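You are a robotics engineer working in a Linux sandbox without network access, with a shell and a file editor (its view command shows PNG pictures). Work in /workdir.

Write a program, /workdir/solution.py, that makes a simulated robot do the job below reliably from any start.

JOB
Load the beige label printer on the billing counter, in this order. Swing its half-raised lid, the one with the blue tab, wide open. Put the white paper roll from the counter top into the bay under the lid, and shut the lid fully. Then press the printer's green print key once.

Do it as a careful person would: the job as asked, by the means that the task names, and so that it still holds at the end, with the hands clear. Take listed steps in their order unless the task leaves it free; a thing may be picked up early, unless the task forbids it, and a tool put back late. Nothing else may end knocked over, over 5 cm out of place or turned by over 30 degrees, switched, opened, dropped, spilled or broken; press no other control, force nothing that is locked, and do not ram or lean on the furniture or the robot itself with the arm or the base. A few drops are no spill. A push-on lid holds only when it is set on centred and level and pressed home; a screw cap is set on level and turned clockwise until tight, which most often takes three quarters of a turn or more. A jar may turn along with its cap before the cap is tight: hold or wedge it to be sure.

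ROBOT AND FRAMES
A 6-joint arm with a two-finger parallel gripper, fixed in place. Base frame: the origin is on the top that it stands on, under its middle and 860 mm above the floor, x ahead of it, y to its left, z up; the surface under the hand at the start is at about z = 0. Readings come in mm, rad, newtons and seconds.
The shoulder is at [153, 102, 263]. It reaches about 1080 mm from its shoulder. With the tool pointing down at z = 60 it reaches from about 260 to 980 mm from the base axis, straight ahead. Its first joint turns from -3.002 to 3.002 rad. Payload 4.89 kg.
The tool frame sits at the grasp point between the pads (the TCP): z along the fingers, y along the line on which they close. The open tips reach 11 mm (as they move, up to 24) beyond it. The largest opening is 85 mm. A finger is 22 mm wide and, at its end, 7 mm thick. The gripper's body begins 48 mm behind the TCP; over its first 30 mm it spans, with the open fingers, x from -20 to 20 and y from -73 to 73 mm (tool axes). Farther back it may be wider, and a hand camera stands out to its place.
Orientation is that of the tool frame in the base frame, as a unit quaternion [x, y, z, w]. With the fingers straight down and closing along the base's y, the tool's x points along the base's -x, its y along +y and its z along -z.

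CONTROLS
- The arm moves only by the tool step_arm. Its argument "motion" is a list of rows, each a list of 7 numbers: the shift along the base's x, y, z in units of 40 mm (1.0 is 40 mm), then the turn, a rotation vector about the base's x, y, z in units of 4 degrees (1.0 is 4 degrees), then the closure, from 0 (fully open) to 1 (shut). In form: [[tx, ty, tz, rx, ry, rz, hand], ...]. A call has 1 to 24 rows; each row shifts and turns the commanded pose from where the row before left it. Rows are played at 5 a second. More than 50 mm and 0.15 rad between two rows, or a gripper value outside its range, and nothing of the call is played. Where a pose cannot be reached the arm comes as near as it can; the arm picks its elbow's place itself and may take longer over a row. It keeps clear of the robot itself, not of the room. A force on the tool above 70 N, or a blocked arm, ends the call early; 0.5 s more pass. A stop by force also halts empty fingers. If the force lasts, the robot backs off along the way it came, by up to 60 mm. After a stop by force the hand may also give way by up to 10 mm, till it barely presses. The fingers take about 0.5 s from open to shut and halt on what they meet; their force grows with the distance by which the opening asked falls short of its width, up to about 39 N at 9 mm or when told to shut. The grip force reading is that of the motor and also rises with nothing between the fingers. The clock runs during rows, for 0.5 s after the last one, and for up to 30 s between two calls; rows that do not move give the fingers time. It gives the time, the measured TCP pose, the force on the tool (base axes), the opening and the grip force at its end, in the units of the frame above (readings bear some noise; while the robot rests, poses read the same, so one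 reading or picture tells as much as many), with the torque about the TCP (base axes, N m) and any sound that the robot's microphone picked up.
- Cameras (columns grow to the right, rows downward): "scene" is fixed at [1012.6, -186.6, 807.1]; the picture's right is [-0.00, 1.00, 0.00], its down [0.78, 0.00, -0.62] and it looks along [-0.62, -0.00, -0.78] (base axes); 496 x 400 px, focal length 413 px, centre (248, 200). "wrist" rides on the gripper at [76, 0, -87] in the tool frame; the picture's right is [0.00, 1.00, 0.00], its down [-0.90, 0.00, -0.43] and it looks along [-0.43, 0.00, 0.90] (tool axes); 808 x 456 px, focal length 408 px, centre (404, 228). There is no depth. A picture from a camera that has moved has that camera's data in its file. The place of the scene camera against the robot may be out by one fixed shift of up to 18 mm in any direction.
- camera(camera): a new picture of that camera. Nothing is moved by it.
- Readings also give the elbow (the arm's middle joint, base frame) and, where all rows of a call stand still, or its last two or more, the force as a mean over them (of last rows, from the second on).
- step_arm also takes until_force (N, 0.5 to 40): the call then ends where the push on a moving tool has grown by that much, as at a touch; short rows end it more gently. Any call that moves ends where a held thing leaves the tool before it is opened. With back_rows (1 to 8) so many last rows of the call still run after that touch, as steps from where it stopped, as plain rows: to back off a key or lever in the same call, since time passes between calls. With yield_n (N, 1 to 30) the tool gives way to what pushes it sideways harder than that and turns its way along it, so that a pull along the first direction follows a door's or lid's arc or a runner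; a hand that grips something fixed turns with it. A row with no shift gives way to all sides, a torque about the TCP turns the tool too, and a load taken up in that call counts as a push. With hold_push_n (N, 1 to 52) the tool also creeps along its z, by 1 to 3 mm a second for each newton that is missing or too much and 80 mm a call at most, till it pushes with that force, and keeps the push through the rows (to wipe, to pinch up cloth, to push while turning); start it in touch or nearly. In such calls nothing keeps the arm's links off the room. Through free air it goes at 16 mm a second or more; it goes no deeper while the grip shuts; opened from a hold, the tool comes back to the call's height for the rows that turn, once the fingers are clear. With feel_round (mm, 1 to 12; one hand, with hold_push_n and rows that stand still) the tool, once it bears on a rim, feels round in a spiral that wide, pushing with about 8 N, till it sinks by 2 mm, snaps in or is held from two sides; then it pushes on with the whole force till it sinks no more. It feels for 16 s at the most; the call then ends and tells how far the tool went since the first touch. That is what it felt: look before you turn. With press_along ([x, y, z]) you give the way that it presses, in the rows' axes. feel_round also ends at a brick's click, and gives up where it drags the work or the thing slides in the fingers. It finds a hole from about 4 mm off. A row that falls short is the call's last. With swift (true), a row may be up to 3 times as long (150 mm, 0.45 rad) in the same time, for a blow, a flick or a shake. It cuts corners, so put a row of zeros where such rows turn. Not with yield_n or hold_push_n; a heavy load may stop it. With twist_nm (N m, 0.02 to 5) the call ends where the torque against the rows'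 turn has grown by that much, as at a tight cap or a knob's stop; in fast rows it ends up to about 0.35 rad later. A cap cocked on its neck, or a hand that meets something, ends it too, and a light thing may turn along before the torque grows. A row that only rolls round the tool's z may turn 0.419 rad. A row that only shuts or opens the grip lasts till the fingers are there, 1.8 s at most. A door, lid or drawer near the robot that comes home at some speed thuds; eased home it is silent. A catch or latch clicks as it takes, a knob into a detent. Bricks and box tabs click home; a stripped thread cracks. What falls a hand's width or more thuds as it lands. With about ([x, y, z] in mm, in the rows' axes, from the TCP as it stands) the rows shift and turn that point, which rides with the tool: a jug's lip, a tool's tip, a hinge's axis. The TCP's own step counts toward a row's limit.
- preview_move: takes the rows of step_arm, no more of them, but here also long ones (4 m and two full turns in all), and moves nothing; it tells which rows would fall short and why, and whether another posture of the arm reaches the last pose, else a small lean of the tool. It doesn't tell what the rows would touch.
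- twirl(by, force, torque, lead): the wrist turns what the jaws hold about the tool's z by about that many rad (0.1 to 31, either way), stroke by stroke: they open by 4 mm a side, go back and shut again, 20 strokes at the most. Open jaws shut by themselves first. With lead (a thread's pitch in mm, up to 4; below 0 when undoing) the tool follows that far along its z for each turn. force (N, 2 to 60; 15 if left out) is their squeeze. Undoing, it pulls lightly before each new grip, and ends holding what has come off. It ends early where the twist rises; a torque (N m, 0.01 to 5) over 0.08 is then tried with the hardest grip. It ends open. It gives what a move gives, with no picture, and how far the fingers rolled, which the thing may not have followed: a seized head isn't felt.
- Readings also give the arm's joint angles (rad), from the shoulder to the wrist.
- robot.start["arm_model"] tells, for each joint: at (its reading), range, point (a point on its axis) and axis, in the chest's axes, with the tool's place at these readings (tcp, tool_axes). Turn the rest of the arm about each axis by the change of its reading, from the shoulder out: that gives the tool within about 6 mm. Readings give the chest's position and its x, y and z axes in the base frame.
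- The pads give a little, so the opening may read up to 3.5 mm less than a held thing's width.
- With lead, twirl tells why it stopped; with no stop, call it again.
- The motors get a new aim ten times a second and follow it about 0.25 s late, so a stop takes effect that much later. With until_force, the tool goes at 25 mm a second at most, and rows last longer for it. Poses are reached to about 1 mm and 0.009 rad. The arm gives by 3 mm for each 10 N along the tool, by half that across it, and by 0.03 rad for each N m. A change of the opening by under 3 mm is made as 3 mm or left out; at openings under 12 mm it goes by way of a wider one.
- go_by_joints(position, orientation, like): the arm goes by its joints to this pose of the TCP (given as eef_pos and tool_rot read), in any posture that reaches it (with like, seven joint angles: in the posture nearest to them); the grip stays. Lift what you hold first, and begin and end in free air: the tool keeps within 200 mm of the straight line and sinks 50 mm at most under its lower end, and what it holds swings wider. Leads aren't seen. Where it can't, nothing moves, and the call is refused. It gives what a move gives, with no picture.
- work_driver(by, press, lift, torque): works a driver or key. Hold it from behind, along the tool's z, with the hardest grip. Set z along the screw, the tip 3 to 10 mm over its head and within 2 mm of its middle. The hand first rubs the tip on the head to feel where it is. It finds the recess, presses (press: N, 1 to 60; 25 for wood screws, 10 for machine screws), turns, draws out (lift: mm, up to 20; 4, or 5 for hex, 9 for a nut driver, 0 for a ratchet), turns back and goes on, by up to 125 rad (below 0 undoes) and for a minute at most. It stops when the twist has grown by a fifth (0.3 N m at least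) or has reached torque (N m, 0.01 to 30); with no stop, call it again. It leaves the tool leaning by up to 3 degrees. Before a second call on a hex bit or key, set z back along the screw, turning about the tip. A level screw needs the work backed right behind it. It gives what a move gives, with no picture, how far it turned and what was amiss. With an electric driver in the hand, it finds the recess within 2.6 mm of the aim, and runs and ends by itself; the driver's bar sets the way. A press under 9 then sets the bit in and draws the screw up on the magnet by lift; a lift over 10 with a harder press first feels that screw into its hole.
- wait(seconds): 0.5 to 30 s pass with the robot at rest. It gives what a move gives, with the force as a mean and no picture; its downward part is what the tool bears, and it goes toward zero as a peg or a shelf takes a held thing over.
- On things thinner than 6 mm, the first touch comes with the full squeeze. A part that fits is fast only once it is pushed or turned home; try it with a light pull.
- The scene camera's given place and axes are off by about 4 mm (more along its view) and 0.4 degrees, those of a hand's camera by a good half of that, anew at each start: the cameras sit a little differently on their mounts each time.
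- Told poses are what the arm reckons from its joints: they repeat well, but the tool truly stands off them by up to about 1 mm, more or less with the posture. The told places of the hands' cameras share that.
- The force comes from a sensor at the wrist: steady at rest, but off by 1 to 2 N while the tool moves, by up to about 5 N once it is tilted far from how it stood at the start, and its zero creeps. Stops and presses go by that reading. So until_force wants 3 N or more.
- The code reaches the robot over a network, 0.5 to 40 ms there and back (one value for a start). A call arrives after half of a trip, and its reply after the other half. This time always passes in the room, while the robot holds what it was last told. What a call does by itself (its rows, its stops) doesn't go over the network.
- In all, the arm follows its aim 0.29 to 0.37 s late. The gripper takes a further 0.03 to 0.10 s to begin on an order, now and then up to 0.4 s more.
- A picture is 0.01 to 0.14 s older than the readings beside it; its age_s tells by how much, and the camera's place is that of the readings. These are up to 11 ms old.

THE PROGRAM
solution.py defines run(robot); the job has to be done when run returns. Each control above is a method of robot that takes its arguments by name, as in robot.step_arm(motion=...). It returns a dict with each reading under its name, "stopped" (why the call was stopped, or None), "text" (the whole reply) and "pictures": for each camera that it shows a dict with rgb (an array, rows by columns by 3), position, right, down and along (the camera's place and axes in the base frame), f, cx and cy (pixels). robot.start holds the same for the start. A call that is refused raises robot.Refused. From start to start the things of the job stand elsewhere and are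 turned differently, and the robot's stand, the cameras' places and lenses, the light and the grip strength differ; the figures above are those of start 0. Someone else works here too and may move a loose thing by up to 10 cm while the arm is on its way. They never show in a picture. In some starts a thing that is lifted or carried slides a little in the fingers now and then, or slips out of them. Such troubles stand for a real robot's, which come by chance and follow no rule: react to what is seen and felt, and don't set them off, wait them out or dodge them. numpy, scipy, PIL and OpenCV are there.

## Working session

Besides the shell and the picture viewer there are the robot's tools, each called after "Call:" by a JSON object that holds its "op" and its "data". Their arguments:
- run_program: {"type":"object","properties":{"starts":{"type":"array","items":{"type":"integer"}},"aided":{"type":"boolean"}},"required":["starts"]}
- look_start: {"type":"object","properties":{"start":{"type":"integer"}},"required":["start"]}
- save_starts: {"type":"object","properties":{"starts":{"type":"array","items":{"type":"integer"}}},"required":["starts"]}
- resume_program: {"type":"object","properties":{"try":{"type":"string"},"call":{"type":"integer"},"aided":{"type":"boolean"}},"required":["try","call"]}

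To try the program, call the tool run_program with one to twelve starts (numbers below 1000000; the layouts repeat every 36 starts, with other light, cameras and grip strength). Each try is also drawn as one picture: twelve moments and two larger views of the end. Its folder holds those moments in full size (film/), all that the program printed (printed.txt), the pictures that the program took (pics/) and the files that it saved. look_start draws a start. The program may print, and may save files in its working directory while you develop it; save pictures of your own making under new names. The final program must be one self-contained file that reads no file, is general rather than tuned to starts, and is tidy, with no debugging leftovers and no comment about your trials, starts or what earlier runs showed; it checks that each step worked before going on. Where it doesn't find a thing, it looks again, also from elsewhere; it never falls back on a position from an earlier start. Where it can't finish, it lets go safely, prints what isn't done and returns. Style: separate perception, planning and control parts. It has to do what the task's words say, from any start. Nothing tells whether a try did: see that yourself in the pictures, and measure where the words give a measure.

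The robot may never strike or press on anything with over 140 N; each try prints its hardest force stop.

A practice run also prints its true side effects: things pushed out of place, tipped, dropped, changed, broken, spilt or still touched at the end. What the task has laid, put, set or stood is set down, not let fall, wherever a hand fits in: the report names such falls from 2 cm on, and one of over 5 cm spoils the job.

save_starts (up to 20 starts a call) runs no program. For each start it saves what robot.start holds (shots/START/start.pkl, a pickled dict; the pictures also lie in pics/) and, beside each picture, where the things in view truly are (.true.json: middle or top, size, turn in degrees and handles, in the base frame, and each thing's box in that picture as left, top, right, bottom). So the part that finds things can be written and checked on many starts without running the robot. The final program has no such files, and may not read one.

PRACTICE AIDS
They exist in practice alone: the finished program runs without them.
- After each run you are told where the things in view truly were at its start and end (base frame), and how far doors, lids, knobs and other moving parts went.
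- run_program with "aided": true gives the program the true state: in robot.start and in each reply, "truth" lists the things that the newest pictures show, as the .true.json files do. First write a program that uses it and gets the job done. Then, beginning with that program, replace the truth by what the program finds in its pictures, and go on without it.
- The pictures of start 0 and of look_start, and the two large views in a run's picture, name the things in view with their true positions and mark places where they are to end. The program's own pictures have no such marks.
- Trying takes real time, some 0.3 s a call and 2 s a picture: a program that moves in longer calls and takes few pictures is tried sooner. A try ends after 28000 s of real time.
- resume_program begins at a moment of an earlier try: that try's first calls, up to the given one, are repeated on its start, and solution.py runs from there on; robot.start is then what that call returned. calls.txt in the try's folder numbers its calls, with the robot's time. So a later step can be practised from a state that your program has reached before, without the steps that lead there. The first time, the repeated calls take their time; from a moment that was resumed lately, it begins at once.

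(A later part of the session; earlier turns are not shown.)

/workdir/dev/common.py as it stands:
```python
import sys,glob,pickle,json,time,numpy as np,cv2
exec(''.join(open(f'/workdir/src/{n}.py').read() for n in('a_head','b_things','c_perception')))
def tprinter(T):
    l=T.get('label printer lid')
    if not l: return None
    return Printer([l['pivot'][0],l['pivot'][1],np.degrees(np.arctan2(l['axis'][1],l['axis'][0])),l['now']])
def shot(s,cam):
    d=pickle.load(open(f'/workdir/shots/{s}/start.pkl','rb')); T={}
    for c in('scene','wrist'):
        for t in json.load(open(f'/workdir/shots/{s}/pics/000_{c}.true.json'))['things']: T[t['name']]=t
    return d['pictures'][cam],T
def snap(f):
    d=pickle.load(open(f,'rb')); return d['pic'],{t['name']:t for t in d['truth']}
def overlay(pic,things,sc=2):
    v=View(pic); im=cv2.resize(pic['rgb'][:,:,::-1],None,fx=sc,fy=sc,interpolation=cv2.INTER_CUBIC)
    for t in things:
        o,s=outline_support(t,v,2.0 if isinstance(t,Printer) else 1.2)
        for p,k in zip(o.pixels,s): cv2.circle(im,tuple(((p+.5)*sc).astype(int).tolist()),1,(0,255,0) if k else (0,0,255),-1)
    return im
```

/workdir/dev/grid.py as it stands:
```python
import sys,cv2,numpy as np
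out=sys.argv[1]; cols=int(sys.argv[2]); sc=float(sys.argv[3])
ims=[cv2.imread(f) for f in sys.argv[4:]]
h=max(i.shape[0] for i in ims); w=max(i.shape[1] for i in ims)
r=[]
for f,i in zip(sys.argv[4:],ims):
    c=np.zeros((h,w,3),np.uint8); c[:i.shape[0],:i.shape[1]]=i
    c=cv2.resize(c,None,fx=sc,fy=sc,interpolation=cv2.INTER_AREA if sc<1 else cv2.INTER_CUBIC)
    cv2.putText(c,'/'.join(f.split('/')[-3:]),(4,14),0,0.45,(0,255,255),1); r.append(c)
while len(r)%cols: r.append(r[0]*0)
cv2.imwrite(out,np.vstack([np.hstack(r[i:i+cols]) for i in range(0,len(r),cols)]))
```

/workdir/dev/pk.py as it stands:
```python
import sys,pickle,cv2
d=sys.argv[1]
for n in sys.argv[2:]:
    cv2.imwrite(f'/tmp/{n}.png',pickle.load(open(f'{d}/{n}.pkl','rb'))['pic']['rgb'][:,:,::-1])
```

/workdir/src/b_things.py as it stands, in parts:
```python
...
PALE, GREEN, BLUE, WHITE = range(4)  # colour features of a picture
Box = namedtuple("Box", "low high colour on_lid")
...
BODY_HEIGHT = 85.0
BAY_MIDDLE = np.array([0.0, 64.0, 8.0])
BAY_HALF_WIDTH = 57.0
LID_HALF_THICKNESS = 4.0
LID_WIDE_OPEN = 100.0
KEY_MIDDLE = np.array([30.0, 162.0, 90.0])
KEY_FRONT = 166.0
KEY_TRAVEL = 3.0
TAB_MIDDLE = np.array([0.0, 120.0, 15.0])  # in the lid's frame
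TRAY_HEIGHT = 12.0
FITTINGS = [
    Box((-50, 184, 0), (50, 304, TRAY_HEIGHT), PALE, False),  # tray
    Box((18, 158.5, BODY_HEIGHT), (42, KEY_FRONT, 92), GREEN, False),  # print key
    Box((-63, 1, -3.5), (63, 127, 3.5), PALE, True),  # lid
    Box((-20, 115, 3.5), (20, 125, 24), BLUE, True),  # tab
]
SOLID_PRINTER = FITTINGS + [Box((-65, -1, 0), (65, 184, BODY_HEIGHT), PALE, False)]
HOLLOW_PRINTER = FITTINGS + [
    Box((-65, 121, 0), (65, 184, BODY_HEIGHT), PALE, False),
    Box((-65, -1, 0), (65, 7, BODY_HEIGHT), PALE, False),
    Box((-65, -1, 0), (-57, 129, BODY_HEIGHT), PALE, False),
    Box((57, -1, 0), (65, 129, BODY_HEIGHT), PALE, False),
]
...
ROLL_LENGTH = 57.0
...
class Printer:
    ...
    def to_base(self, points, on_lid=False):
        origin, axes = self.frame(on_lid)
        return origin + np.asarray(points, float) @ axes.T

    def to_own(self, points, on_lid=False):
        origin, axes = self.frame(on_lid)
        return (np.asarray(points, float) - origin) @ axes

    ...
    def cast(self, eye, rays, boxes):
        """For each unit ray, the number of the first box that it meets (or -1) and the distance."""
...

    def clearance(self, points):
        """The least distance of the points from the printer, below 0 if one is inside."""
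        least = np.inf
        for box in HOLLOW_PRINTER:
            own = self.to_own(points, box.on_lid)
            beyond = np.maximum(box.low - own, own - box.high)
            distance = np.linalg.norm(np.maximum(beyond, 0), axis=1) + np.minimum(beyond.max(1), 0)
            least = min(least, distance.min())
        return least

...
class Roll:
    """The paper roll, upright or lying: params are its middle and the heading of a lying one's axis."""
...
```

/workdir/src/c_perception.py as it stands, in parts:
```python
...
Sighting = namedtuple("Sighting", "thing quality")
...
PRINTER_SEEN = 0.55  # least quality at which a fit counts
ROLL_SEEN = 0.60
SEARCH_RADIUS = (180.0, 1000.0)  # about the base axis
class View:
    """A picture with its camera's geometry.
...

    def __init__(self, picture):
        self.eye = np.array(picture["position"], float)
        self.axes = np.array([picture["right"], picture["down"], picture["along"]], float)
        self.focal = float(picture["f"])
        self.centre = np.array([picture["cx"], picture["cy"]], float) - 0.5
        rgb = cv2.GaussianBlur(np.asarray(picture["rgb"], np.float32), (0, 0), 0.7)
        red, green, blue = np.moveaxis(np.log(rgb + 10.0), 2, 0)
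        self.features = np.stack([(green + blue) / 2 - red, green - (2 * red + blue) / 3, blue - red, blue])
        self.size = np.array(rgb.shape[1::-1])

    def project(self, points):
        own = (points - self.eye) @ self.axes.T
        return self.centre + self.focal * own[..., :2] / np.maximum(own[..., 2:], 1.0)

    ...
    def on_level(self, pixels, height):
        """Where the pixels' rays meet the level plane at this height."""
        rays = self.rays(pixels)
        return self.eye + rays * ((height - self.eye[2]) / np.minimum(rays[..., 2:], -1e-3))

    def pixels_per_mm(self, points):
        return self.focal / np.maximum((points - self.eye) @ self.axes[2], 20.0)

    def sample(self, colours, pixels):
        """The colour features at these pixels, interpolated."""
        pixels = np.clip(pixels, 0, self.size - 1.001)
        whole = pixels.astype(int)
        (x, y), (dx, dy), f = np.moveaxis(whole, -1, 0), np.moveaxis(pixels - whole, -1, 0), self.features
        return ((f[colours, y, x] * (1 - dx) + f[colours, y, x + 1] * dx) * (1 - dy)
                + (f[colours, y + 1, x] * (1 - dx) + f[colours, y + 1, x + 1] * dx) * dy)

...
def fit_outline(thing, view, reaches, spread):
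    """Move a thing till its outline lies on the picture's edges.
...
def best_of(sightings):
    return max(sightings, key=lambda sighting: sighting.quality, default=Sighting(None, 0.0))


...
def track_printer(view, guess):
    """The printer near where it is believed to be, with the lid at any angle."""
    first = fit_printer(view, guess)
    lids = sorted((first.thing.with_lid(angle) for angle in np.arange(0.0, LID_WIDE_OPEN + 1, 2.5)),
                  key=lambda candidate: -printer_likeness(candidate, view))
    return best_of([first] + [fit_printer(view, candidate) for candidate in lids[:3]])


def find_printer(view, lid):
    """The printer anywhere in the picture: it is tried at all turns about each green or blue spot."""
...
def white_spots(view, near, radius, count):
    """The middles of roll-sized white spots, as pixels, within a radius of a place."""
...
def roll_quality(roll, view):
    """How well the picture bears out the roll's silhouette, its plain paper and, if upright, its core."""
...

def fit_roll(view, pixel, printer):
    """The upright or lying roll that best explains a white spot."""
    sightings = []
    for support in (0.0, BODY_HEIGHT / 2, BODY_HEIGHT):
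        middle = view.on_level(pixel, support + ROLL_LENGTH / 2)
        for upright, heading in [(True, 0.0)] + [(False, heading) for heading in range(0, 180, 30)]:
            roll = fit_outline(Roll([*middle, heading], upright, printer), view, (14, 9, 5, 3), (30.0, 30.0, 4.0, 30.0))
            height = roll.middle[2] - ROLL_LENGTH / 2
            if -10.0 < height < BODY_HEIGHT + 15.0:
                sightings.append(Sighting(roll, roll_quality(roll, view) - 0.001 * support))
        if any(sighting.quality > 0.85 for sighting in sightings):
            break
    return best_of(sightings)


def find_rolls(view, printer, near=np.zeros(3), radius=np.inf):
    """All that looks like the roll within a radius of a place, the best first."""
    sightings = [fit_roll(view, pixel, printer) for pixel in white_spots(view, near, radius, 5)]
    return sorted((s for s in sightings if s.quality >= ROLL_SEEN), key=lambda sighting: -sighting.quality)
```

```bash
cd /workdir && cat > dev/t4.py <<'EOF'
exec(open('/workdir/dev/common.py').read())
import os,re
for d in sorted(glob.glob('/workdir/runs/00[68]_start*')):
    P=tprinter(snap(d+'/open.pkl')[1])
    for f in sorted(glob.glob(d+'/*.pkl')):
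        n=os.path.basename(f)[:-4]
        if not re.match(r'roll\d|near\d|loaded|up|lhigh|lie|lend',n): continue
        pic,T=snap(f); r=T.get('thermal paper roll')
        if not r: continue
        c=np.array(r['centre'],float); t=time.time()
        R=find_rolls(View(pic),P,c,150)
        print(d[-7:],n,c[2],r['tilt'],[('U' if x.thing.upright else 'L',(x.thing.middle-c).round().astype(int).tolist(),int(x.quality*100)) for x in R],round(time.time()-t,1))
EOF
python dev/t4.py
```

```text
_start1 loaded 37.0 0 [('U', [2, -4, -10], 77)] 0.6
_start1 near0 29.0 0 [('U', [25, -5, 0], 105)] 0.8
_start1 near1 29.0 0 [('U', [2, 1, 0], 105)] 0.7
_start1 roll0 29.0 0 [('U', [2, 2, 2], 105)] 0.7
_start1 roll1 29.0 0 [('U', [2, 2, 2], 105)] 0.7
start10 loaded 37.0 0 [('U', [2, -6, -10], 75)] 0.6
start10 near0 29.0 0 [('U', [3, -2, -3], 105)] 0.7
start10 roll0 29.0 0 [('U', [2, -2, -1], 105)] 0.6
start15 loaded 29.0 0 [] 0.0
start15 near0 29.0 0 [('U', [-1, -2, -3], 105)] 0.7
start15 roll0 29.0 0 [('U', [0, -2, -1], 105)] 0.6
_start2 loaded 37.0 0 [('U', [0, -7, -10], 75)] 0.6
_start2 near0 29.0 0 [('U', [0, 1, 3], 105)] 0.4
_start2 roll0 29.0 0 [('U', [1, 2, 5], 105)] 0.4
start21 loaded 37.0 0 [('U', [6, -4, -9], 76)] 0.6
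start21 near0 29.0 0 [('U', [1, -1, 0], 105), ('U', [2, -1, -2], 105)] 0.6
start21 roll0 29.0 0 [('U', [1, 0, 2], 105)] 0.5
start24 loaded 37.0 0 [('U', [-4, -5, -9], 76)] 0.6
start24 near0 29.0 0 [('U', [-3, 0, 2], 105)] 0.7
start24 near1 29.0 0 [('U', [-3, 0, 2], 105)] 0.7
start24 roll0 29.0 0 [('U', [-3, 2, 3], 105)] 0.5
start24 roll1 29.0 0 [('U', [-4, 0, 3], 105)] 0.5
_start4 loaded 37.0 0 [('U', [0, -5, -10], 77)] 0.6
_start4 near0 29.0 0 [('U', [0, 0, -3], 105)] 0.7
_start4 near1 29.0 0 [('U', [0, 0, -3], 105), ('U', [0, 0, -3], 105)] 0.4
_start4 near2 29.0 0 [('U', [0, 1, -3], 105)] 0.7
_start4 roll0 29.0 0 [('U', [0, 1, -2], 105), ('U', [0, 2, 5], 100), ('L', [8, -87, 75], 69), ('L', [8, -88, 75], 67)] 0.4
_start4 roll1 29.0 0 [('U', [-1, 0, -2], 105), ('U', [-1, 2, 5], 100), ('L', [-10, -88, 76], 73), ('L', [-10, -92, 71], 72)] 0.5
_start4 roll2 29.0 0 [('U', [0, 1, -2], 105), ('L', [-9, -90, 72], 74), ('L', [-9, -87, 75], 74)] 0.3
_start7 loaded 37.0 0 [('U', [0, -6, -11], 78)] 0.6
_start7 near0 29.0 0 [('U', [0, -1, -2], 105)] 0.7
_start7 roll0 29.0 0 [('U', [0, 0, -1], 105), ('L', [-77, 21, 84], 74)] 0.6
start10 lend 41.0 0 [('U', [4, -3, -12], 70)] 0.5
start10 lhigh 41.0 0 [('U', [3, -3, -5], 102)] 0.5
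start10 lie0 41.0 0 [('U', [3, -3, -3], 105)] 0.6
start10 lie1 41.0 0 [('U', [4, 0, -4], 93)] 0.6
start10 lie2 41.0 0 [('U', [0, -3, -3], 105)] 0.5
start10 lie3 41.0 0 [('U', [2, -2, -3], 105)] 0.7
start10 up0 29.0 0 [('U', [2, -1, -1], 105), ('L', [27, -41, 88], 63)] 0.7
start10 upn0 29.0 0 [('U', [2, -2, -2], 105), ('L', [27, -59, 31], 65)] 0.7
start12 lhigh 28.0 90 [('L', [-2, -3, 4], 100)] 0.3
start12 lie0 28.0 90 [('L', [-2, -3, 2], 100), ('L', [-36, -54, 87], 63)] 0.5
start12 lie1 28.0 90 [('L', [0, -3, 3], 100)] 0.4
start12 lie2 28.0 90 [('L', [-3, -1, 2], 100)] 0.6
start12 lie3 28.0 90 [('L', [-2, -3, 0], 100), ('L', [-37, -74, 37], 63)] 0.4
start12 up0 29.0 0 [('U', [-2, -2, 1], 105)] 0.4
start12 upn0 29.0 0 [('U', [-2, -3, -1], 105)] 0.4
_start2 lend 36.0 90 [('L', [1, -4, -7], 80)] 0.6
_start2 lhigh 36.0 90 [('L', [2, -2, -7], 76)] 0.5
_start2 lie0 36.0 90 [('L', [1, -6, -10], 74)] 0.6
_start2 lie1 36.0 90 [('L', [2, -3, -5], 81)] 0.6
_start2 lie2 36.0 90 [('L', [-48, 74, 21], 69), ('L', [-2, -5, -9], 66)] 0.7
_start2 lie3 36.0 90 [('L', [0, -7, -10], 80)] 0.7
_start2 up0 29.0 0 [('U', [1, 2, 5], 105)] 0.4
_start2 upn0 29.0 0 [('U', [0, 1, 3], 105)] 0.4
_start5 lend 28.0 90 [('L', [3, -4, 1], 100), ('L', [-100, -88, -2], 69)] 0.6
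_start5 lhigh 28.0 90 [('L', [4, -3, 2], 100), ('L', [-96, -87, -2], 61)] 0.6
_start5 lie0 28.0 90 [('L', [4, -3, 0], 100)] 0.6
_start5 lie1 28.0 90 [('L', [5, 0, 0], 100), ('L', [-84, 4, 1], 63)] 0.5
_start5 lie2 28.0 90 [('L', [2, -5, 0], 100), ('L', [109, -105, -8], 63)] 0.6
_start5 lie3 28.0 90 [('L', [4, -3, 0], 100)] 0.6
_start5 up0 29.0 0 [('U', [4, -3, -1], 105), ('U', [4, -1, 6], 99)] 0.6
_start5 upn0 29.0 0 [('U', [3, -3, -2], 105)] 0.7
_start7 lend 29.0 0 [('L', [153, -73, 42], 60)] 0.1
_start7 lhigh 29.0 0 [('U', [0, 0, 1], 95)] 0.6
_start7 lie0 29.0 0 [('U', [0, 0, -1], 98)] 0.7
_start7 lie1 29.0 0 [('U', [0, -1, -1], 96)] 0.6
_start7 lie2 29.0 0 [('U', [0, -1, -1], 105)] 0.6
_start7 lie3 29.0 0 [('U', [0, -1, -2], 99)] 0.7
_start7 up0 29.0 0 [('U', [1, 0, 0], 105), ('L', [-78, 22, 83], 70)] 0.6
_start7 up1 29.0 0 [('U', [0, 0, -1], 105), ('L', [-79, 21, 81], 76)] 0.6
_start7 upn0 29.0 0 [('U', [0, -1, -2], 105)] 0.6
_start7 upn1 29.0 0 [('U', [0, -2, -2], 105), ('L', [-110, -31, 30], 71)] 0.7
```

```bash
cd /workdir && cat dev/geo.py | head -40; cat runs/006_start1/calls.txt | tail -32 | cut -c1-170
```

```text
import numpy as np, cv2, pickle, json
def load(f):
    if f.endswith('.pkl'): return pickle.load(open(f,'rb'))['pic']
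    p=json.load(open(f.replace('.png','.json'))); p={k:(np.array(v) if isinstance(v,list) else v) for k,v in p.items()}
    p['rgb']=cv2.imread(f)[:,:,::-1].copy(); return p
def proj(p,X):
    d=np.asarray(X,float)-p['position']; z=d@p['along']
    return np.stack([p['cx']+p['f']*(d@p['right'])/z,p['cy']+p['f']*(d@p['down'])/z],-1)
def ray(p,uv): return p['along']+(uv[0]-p['cx'])/p['f']*p['right']+(uv[1]-p['cy'])/p['f']*p['down']
def box(u0,u1,v0,v1,z0,z1):
    c=np.array([[u,v,z] for u in(u0,u1) for v in(v0,v1) for z in(z0,z1)],float)
    return [(c[i],c[j]) for i in range(8) for j in range(i) if bin(i^j).count('1')==1]
def lid(segs,deg):
    a=np.radians(deg); R=np.array([[1,0,0],[0,np.cos(a),-np.sin(a)],[0,np.sin(a),np.cos(a)]])
    return [(R@s+[0,0,92],R@e+[0,0,92]) for s,e in segs]
def draw(p,segs,o,M=np.eye(3),sc=3,crop=None):
    im=cv2.resize(p['rgb'][:,:,::-1],None,fx=sc,fy=sc,interpolation=cv2.INTER_CUBIC)
    for s,e in segs:
        q=proj(p,np.array([o+M@s,o+M@e]))*sc-0.5
        cv2.line(im,tuple(int(x*16) for x in q[0]),tuple(int(x*16) for x in q[1]),(0,0,255),1,cv2.LINE_AA,4)
    if crop: im=im[crop[1]*sc:crop[3]*sc,crop[0]*sc:crop[2]*sc]
    return im
42 63.0 s step_arm
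43 63.0 s camera
44 66.5 s step_arm
45 75.2 s step_arm
46 78.1 s step_arm
47 79.1 s step_arm
48 80.7 s step_arm
49 80.7 s camera
50 84.1 s step_arm
51 84.1 s camera
52 84.9 s step_arm
53 86.7 s step_arm
54 87.5 s step_arm
55 88.3 s step_arm
56 89.1 s step_arm
57 89.9 s step_arm
58 90.7 s step_arm
59 91.5 s step_arm
60 92.2 s step_arm
61 93.0 s step_arm
62 93.8 s step_arm
63 94.7 s step_arm
64 95.4 s step_arm
65 96.2 s step_arm
66 97.0 s step_arm
67 97.8 s step_arm
68 98.6 s step_arm
69 99.4 s step_arm
70 100.2 s step_arm
71 101.2 s step_arm
72 104.6 s step_arm
73 104.6 s camera
```

```bash
cd /workdir && python dev/pk.py runs/006_start7 end roll0 over && python dev/pk.py runs/008_start2 lend && python dev/grid.py /tmp/g.png 2 0.9 /tmp/end.png /tmp/roll0.png /tmp/over.png /tmp/lend.png
```

```text
(no output)
```

View /tmp/g.png

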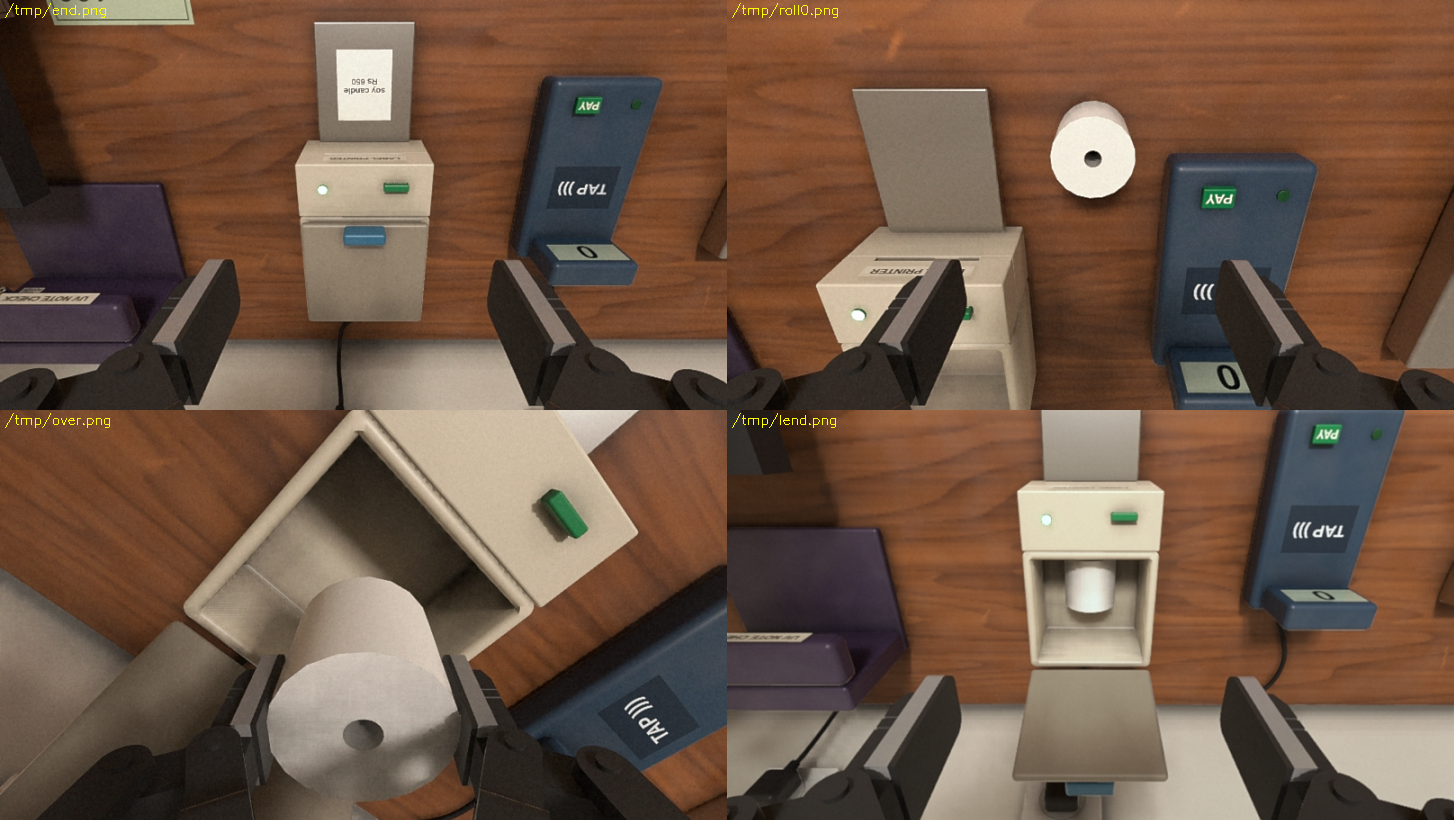

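```bash
cd /workdir && python - <<'EOF'
p='src/b_things.py'; s=open(p).read()
s=s.replace('''HOLLOW_PRINTER = FITTINGS + [
''','''HOLLOW_PRINTER = FITTINGS + [
    Box((-65, -1, 0), (65, 129, BAY_MIDDLE[2]), PALE, False),
''')
s=s.replace('''    def clearance(self, points):''','''    def level_under(self, point):
        """The height of the surface on which a thing at this place would rest: the printer or the counter."""
        above = np.array([*point[:2], 500.0])
        return max(0.0, above[2] - self.cast(above, -UP[None], HOLLOW_PRINTER)[1][0])

    def clearance(self, points):''')
s=s.replace('''LID_HALF_THICKNESS = 4.0
''','''LID_HALF_THICKNESS = 4.0
LID_HALF_RAISED = 30.0
''').replace('KEY_TRAVEL = 3.0\n','KEY_TRAVEL = 3.0\n')
open(p,'w').write(s)

p='src/c_perception.py'; s=open(p).read()
s=s.replace('''    def __init__(self, picture):
        self.eye = np.array(picture["position"], float)''','''    def __init__(self, picture, eye_offset=0.0):
        self.eye = np.array(picture["position"], float) + eye_offset''')
a=s.index('def fit_roll')
s=s[:a]+'''def fit_roll(view, pixel, printer):
    """The upright or lying roll that best explains a white spot, on the counter or on top of something."""
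    sightings = []
    for height in (0.0, BODY_HEIGHT / 2, BODY_HEIGHT):
        level = printer.level_under(view.on_level(pixel, height + ROLL_LENGTH / 2))
        known = abs(level - height) < 15.0
        middle = view.on_level(pixel, (level if known else height) + ROLL_LENGTH / 2)
        for upright, heading in [(True, 0.0)] + [(False, heading) for heading in range(0, 180, 30)]:
            roll = fit_outline(Roll([*middle, heading], upright, printer), view, (14, 9, 5, 3),
                               (30.0, 30.0, 0.2 if known else 4.0, 30.0))
            sightings.append(Sighting(roll, roll_quality(roll, view) - (0.0 if known else 0.08)))
        if best_of(sightings).quality > 0.85:
            break
    return best_of(sightings)


def find_rolls(view, printer, near=np.zeros(3), radius=np.inf, count=4):
    """All that looks like the roll within a radius of a place, the best first."""
    sightings = [fit_roll(view, pixel, printer) for pixel in white_spots(view, near, radius, count)]
    return sorted((s for s in sightings if s.quality >= ROLL_GLIMPSED), key=lambda sighting: -sighting.quality)


def clutter(view, points):
    """The share of the points at which the picture shows something other than the brown counter."""
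    counter = np.quantile(view.features[PALE, ::8, ::8], 0.2)
    return np.mean(view.sample(PALE, view.project(points)) > counter + 0.3)


def label_shows(view, printer):
    """Whether a printed label lies on the tray: its middle is whiter than its sides, or bears writing."""
    def whiteness(across):
        points = [[(u, v, TRAY_HEIGHT) for v in np.linspace(220, 275, 56)] for u in across]
        return view.sample(WHITE, view.project(printer.to_base(points)))

    middle, sides = whiteness(np.linspace(-22, 22, 23)), whiteness((-42, -39, 39, 42))
    writing = np.mean(middle < np.median(middle, axis=1, keepdims=True) - 0.25)
    print('label', round(np.median(middle) - np.median(sides), 2), round(writing, 3))
    return np.median(middle) - np.median(sides) > 0.15 and writing > 0.02
'''
s=s.replace('ROLL_SEEN = 0.60','ROLL_GLIMPSED = 0.60\nROLL_SEEN = 0.80')
open(p,'w').write(s)
EOF
cat > dev/t5.py <<'EOF'
exec(open('/workdir/dev/common.py').read())
for d in sorted(glob.glob('/workdir/runs/006_start*')):
    for n in ('shut','end'):
        pic,T=snap(f'{d}/{n}.pkl'); v=View(pic); s=track_printer(v,tprinter(T)); print(d[-7:],n,end=' '); label_shows(v,s.thing)
    pic,T=snap(f'{d}/open.pkl'); v=View(pic); P=track_printer(v,tprinter(T)).thing
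    print('   empty bay',[(x.thing.upright,P.to_own(x.thing.middle).round(),round(x.quality,2)) for x in find_rolls(v,P,P.to_base(BAY_MIDDLE),60)], 'global', find_printer(v,30.).quality)
EOF
python dev/t5.py; python dev/t4.py | grep -v -E "near|upn" | cut -c1-140
```

```text
_start1 shut label 0.03 0.0
_start1 end label 0.68 0.057
   empty bay [] global 0.7953741152679474
start10 shut label 0.02 0.0
start10 end label 0.69 0.099
   empty bay [] global 0.8025987006496751
start15 shut label 0.02 0.0
start15 end label 0.0 0.0
   empty bay [] global 0.8317091454272864
_start2 shut label 0.02 0.0
_start2 end label 0.68 0.066
   empty bay [] global 0.81984007996002
start21 shut label 0.02 0.0
start21 end label 0.69 0.034
   empty bay [(False, array([19., 52., 36.]), np.float64(0.67))] global 0.7964767616191903
start24 shut label 0.04 0.0
start24 end label 0.69 0.064
   empty bay [] global 0.7866531850353893
_start4 shut label 0.02 0.0
_start4 end label 0.67 0.076
   empty bay [(False, array([20., 53., 36.]), np.float64(0.72))] global 0.8591954022988506
_start7 shut label 0.03 0.0
_start7 end label 0.69 0.069
   empty bay [] global 0.8649425287356323
_start1 loaded 37.0 0 [('U', [2, 2, -1], 75)] 0.5
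_start1 roll0 29.0 0 [('U', [2, 1, 0], 105)] 0.5
_start1 roll1 29.0 0 [('U', [2, 1, 0], 105)] 0.5
start10 loaded 37.0 0 [] 0.5
start10 roll0 29.0 0 [('U', [2, -1, -1], 105)] 0.6
start15 loaded 29.0 0 [] 0.0
start15 roll0 29.0 0 [('U', [0, -2, -1], 105)] 0.5
_start2 loaded 37.0 0 [('U', [0, -2, -1], 75), ('L', [-26, 102, 76], 69)] 0.5
_start2 roll0 29.0 0 [('U', [1, 1, 0], 103)] 0.4
start21 loaded 37.0 0 [('U', [3, -1, -1], 73)] 0.5
start21 roll0 29.0 0 [('U', [2, -1, 0], 105)] 0.5
start24 loaded 37.0 0 [('U', [-4, 0, -1], 74), ('L', [-30, 103, 76], 69)] 0.5
start24 roll0 29.0 0 [('U', [-4, 0, 0], 105)] 0.5
start24 roll1 29.0 0 [('U', [-4, -1, 0], 105)] 0.5
_start4 loaded 37.0 0 [] 0.5
_start4 roll0 29.0 0 [('U', [0, 1, -1], 105), ('U', [0, 2, 5], 97), ('L', [8, -87, 75], 69), ('L', [8, -88, 75], 68)] 0.5
_start4 roll1 29.0 0 [('U', [-1, 1, -1], 105), ('U', [-1, 2, 5], 97), ('L', [-10, -88, 76], 73), ('L', [-9, -89, 74], 71)] 0.5
_start4 roll2 29.0 0 [('U', [0, 1, -1], 105), ('L', [-9, -87, 75], 75), ('L', [-9, -87, 75], 75)] 0.4
_start7 loaded 37.0 0 [('U', [0, 0, -1], 73)] 0.5
_start7 roll0 29.0 0 [('U', [0, 0, -1], 105)] 0.5
start10 lend 41.0 0 [('U', [4, -3, -12], 70)] 0.5
start10 lhigh 41.0 0 [('U', [2, -2, -1], 102)] 0.5
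start10 lie0 41.0 0 [('U', [2, -1, 1], 97)] 0.5
start10 lie1 41.0 0 [('U', [2, 1, 2], 85)] 0.6
start10 lie2 41.0 0 [('U', [1, -3, -1], 105)] 0.5
start10 lie3 41.0 0 [('U', [2, -1, -1], 105)] 0.6
start10 up0 29.0 0 [('U', [2, -1, -1], 105), ('L', [27, -41, 88], 64)] 0.5
start12 lhigh 28.0 90 [('L', [-2, -4, 1], 100)] 0.3
start12 lie0 28.0 90 [('L', [-2, -3, 1], 100), ('L', [-36, -54, 87], 64)] 0.5
start12 lie1 28.0 90 [('L', [1, -4, 1], 100)] 0.4
start12 lie2 28.0 90 [('L', [-4, -1, 1], 100)] 0.5
start12 lie3 28.0 90 [('L', [-2, -3, 0], 100)] 0.4
start12 up0 29.0 0 [('U', [-2, -3, 0], 105)] 0.4
_start2 lend 36.0 90 [('L', [1, -1, 1], 78)] 0.5
_start2 lhigh 36.0 90 [('L', [2, 0, 0], 69)] 0.5
_start2 lie0 36.0 90 [] 0.5
_start2 lie1 36.0 90 [('L', [0, -1, 0], 72)] 0.5
_start2 lie2 36.0 90 [('L', [-48, 74, 21], 65), ('L', [1, -1, 1], 63)] 0.6
_start2 lie3 36.0 90 [] 0.6
_start2 up0 29.0 0 [('U', [1, 1, 0], 105)] 0.4
_start5 lend 28.0 90 [('L', [4, -4, 1], 100)] 0.4
_start5 lhigh 28.0 90 [('L', [4, -3, 1], 100)] 0.5
_start5 lie0 28.0 90 [('L', [4, -3, 1], 100)] 0.5
_start5 lie1 28.0 90 [('L', [4, 0, 0], 100)] 0.4
_start5 lie2 28.0 90 [('L', [2, -4, 0], 100)] 0.5
_start5 lie3 28.0 90 [('L', [4, -3, 0], 100)] 0.5
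_start5 up0 29.0 0 [('U', [4, -3, -1], 105)] 0.5
_start7 lend 29.0 0 [] 0.2
_start7 lhigh 29.0 0 [('U', [0, 0, 0], 95)] 0.5
_start7 lie0 29.0 0 [('U', [0, 0, -1], 98)] 0.5
_start7 lie1 29.0 0 [('U', [0, 0, 0], 96)] 0.5
_start7 lie2 29.0 0 [('U', [0, -1, -1], 105)] 0.5
_start7 lie3 29.0 0 [('U', [0, 0, -1], 98)] 0.6
_start7 up0 29.0 0 [('U', [1, 0, 0], 105)] 0.5
_start7 up1 29.0 0 [('U', [0, 0, -1], 105)] 0.5
```

```bash
cd /workdir && cat > dev/t6.py <<'EOF'
exec(open('/workdir/dev/common.py').read())
ims=[]
L=[(f'006_start{s}','loaded') for s in (1,10,2,21,4,7)]+[('008_start2',n) for n in('lend','lhigh','lie0','lie1','lie2','lie3')]+[(f'006_start{s}','open') for s in (21,4,7)]
for d,n in L:
    pic,T=snap(f'runs/{d}/{n}.pkl'); v=View(pic); P=track_printer(v,tprinter(snap(f'runs/{d}/open.pkl')[1])).thing
    c=v.project(P.to_base((0,80,60))).astype(int); k=int(105*v.pixels_per_mm(P.to_base((0,80,60))))
    S=[fit_roll(v,px,P) for px in white_spots(v,P.to_base(BAY_MIDDLE),60,3)]
    b=best_of(S)
    im=overlay(pic,[b.thing] if b.thing else [],3)
    im=cv2.resize(cv2.getRectSubPix(im,(6*k,6*k),(3.*c[0],3.*c[1])),(300,300),interpolation=cv2.INTER_AREA); ims.append(im)
    g=np.array([(u,w) for u in np.linspace(-45,45,19) for w in np.linspace(-45,45,19)])
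    px=v.project(P.to_base(np.c_[g+[0,64],np.full(len(g),62)])); blk=v.project(P.to_base([(u,w,85) for u in(-55,-20,0,10,55) for w in(138,145,176)]))
    W=v.sample(WHITE,px)-np.median(v.sample(WHITE,blk)); B=v.sample(BLUE,px)-np.median(v.sample(BLUE,blk))
    print(d,n,round(b.quality,2),'W',np.quantile(W,[.5,.85,.95]).round(2),'B',np.quantile(B,[.5,.85,.95]).round(2),'blk',pic['rgb'][tuple(blk[7][::-1].astype(int))])
cv2.imwrite('/tmp/g.png',np.vstack([np.hstack(ims[i:i+5]) for i in range(0,15,5)]))
EOF
python dev/t6.py
```

```text
006_start1 loaded 0.76 W [-0.46  0.17  0.19] B [-0.02  0.12  0.12] blk [183 175 154]
006_start10 loaded 0.56 W [-0.43  0.21  0.23] B [-0.04  0.14  0.15] blk [206 198 177]
006_start2 loaded 0.76 W [-0.48  0.16  0.18] B [-0.03  0.12  0.13] blk [220 207 179]
006_start21 loaded 0.74 W [-0.47  0.18  0.19] B [-0.02  0.11  0.11] blk [153 145 126]
006_start4 loaded 0.09 W [-0.44  0.19  0.21] B [-0.01  0.11  0.11] blk [199 192 171]
006_start7 loaded 0.74 W [-0.43  0.18  0.19] B [-0.02  0.11  0.12] blk [200 184 155]
008_start2 lend 0.8 W [-0.4  -0.    0.14] B [-0.05  0.07  0.13] blk [228 219 191]
008_start2 lhigh 0.69 W [-0.44  0.01  0.11] B [-0.11  0.02  0.11] blk [254 253 226]
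008_start2 lie0 0.48 W [-0.4   0.01  0.13] B [-0.05  0.07  0.13] blk [233 225 196]
008_start2 lie1 0.72 W [-0.43  0.    0.13] B [-0.06  0.07  0.12] blk [240 233 204]
008_start2 lie2 0.64 W [-0.41  0.01  0.13] B [-0.05  0.07  0.13] blk [246 238 208]
008_start2 lie3 0.21 W [-0.39  0.01  0.12] B [-0.05  0.07  0.13] blk [246 238 208]
006_start21 open 0.67 W [-0.32 -0.17 -0.11] B [-0.03 -0.01 -0.01] blk [152 143 124]
006_start4 open 0.72 W [-0.3  -0.16 -0.11] B [-0.02 -0.01  0.  ] blk [185 180 158]
006_start7 open 0.58 W [-0.3  -0.16 -0.11] B [-0.03 -0.01 -0.  ] blk [207 187 161]
```

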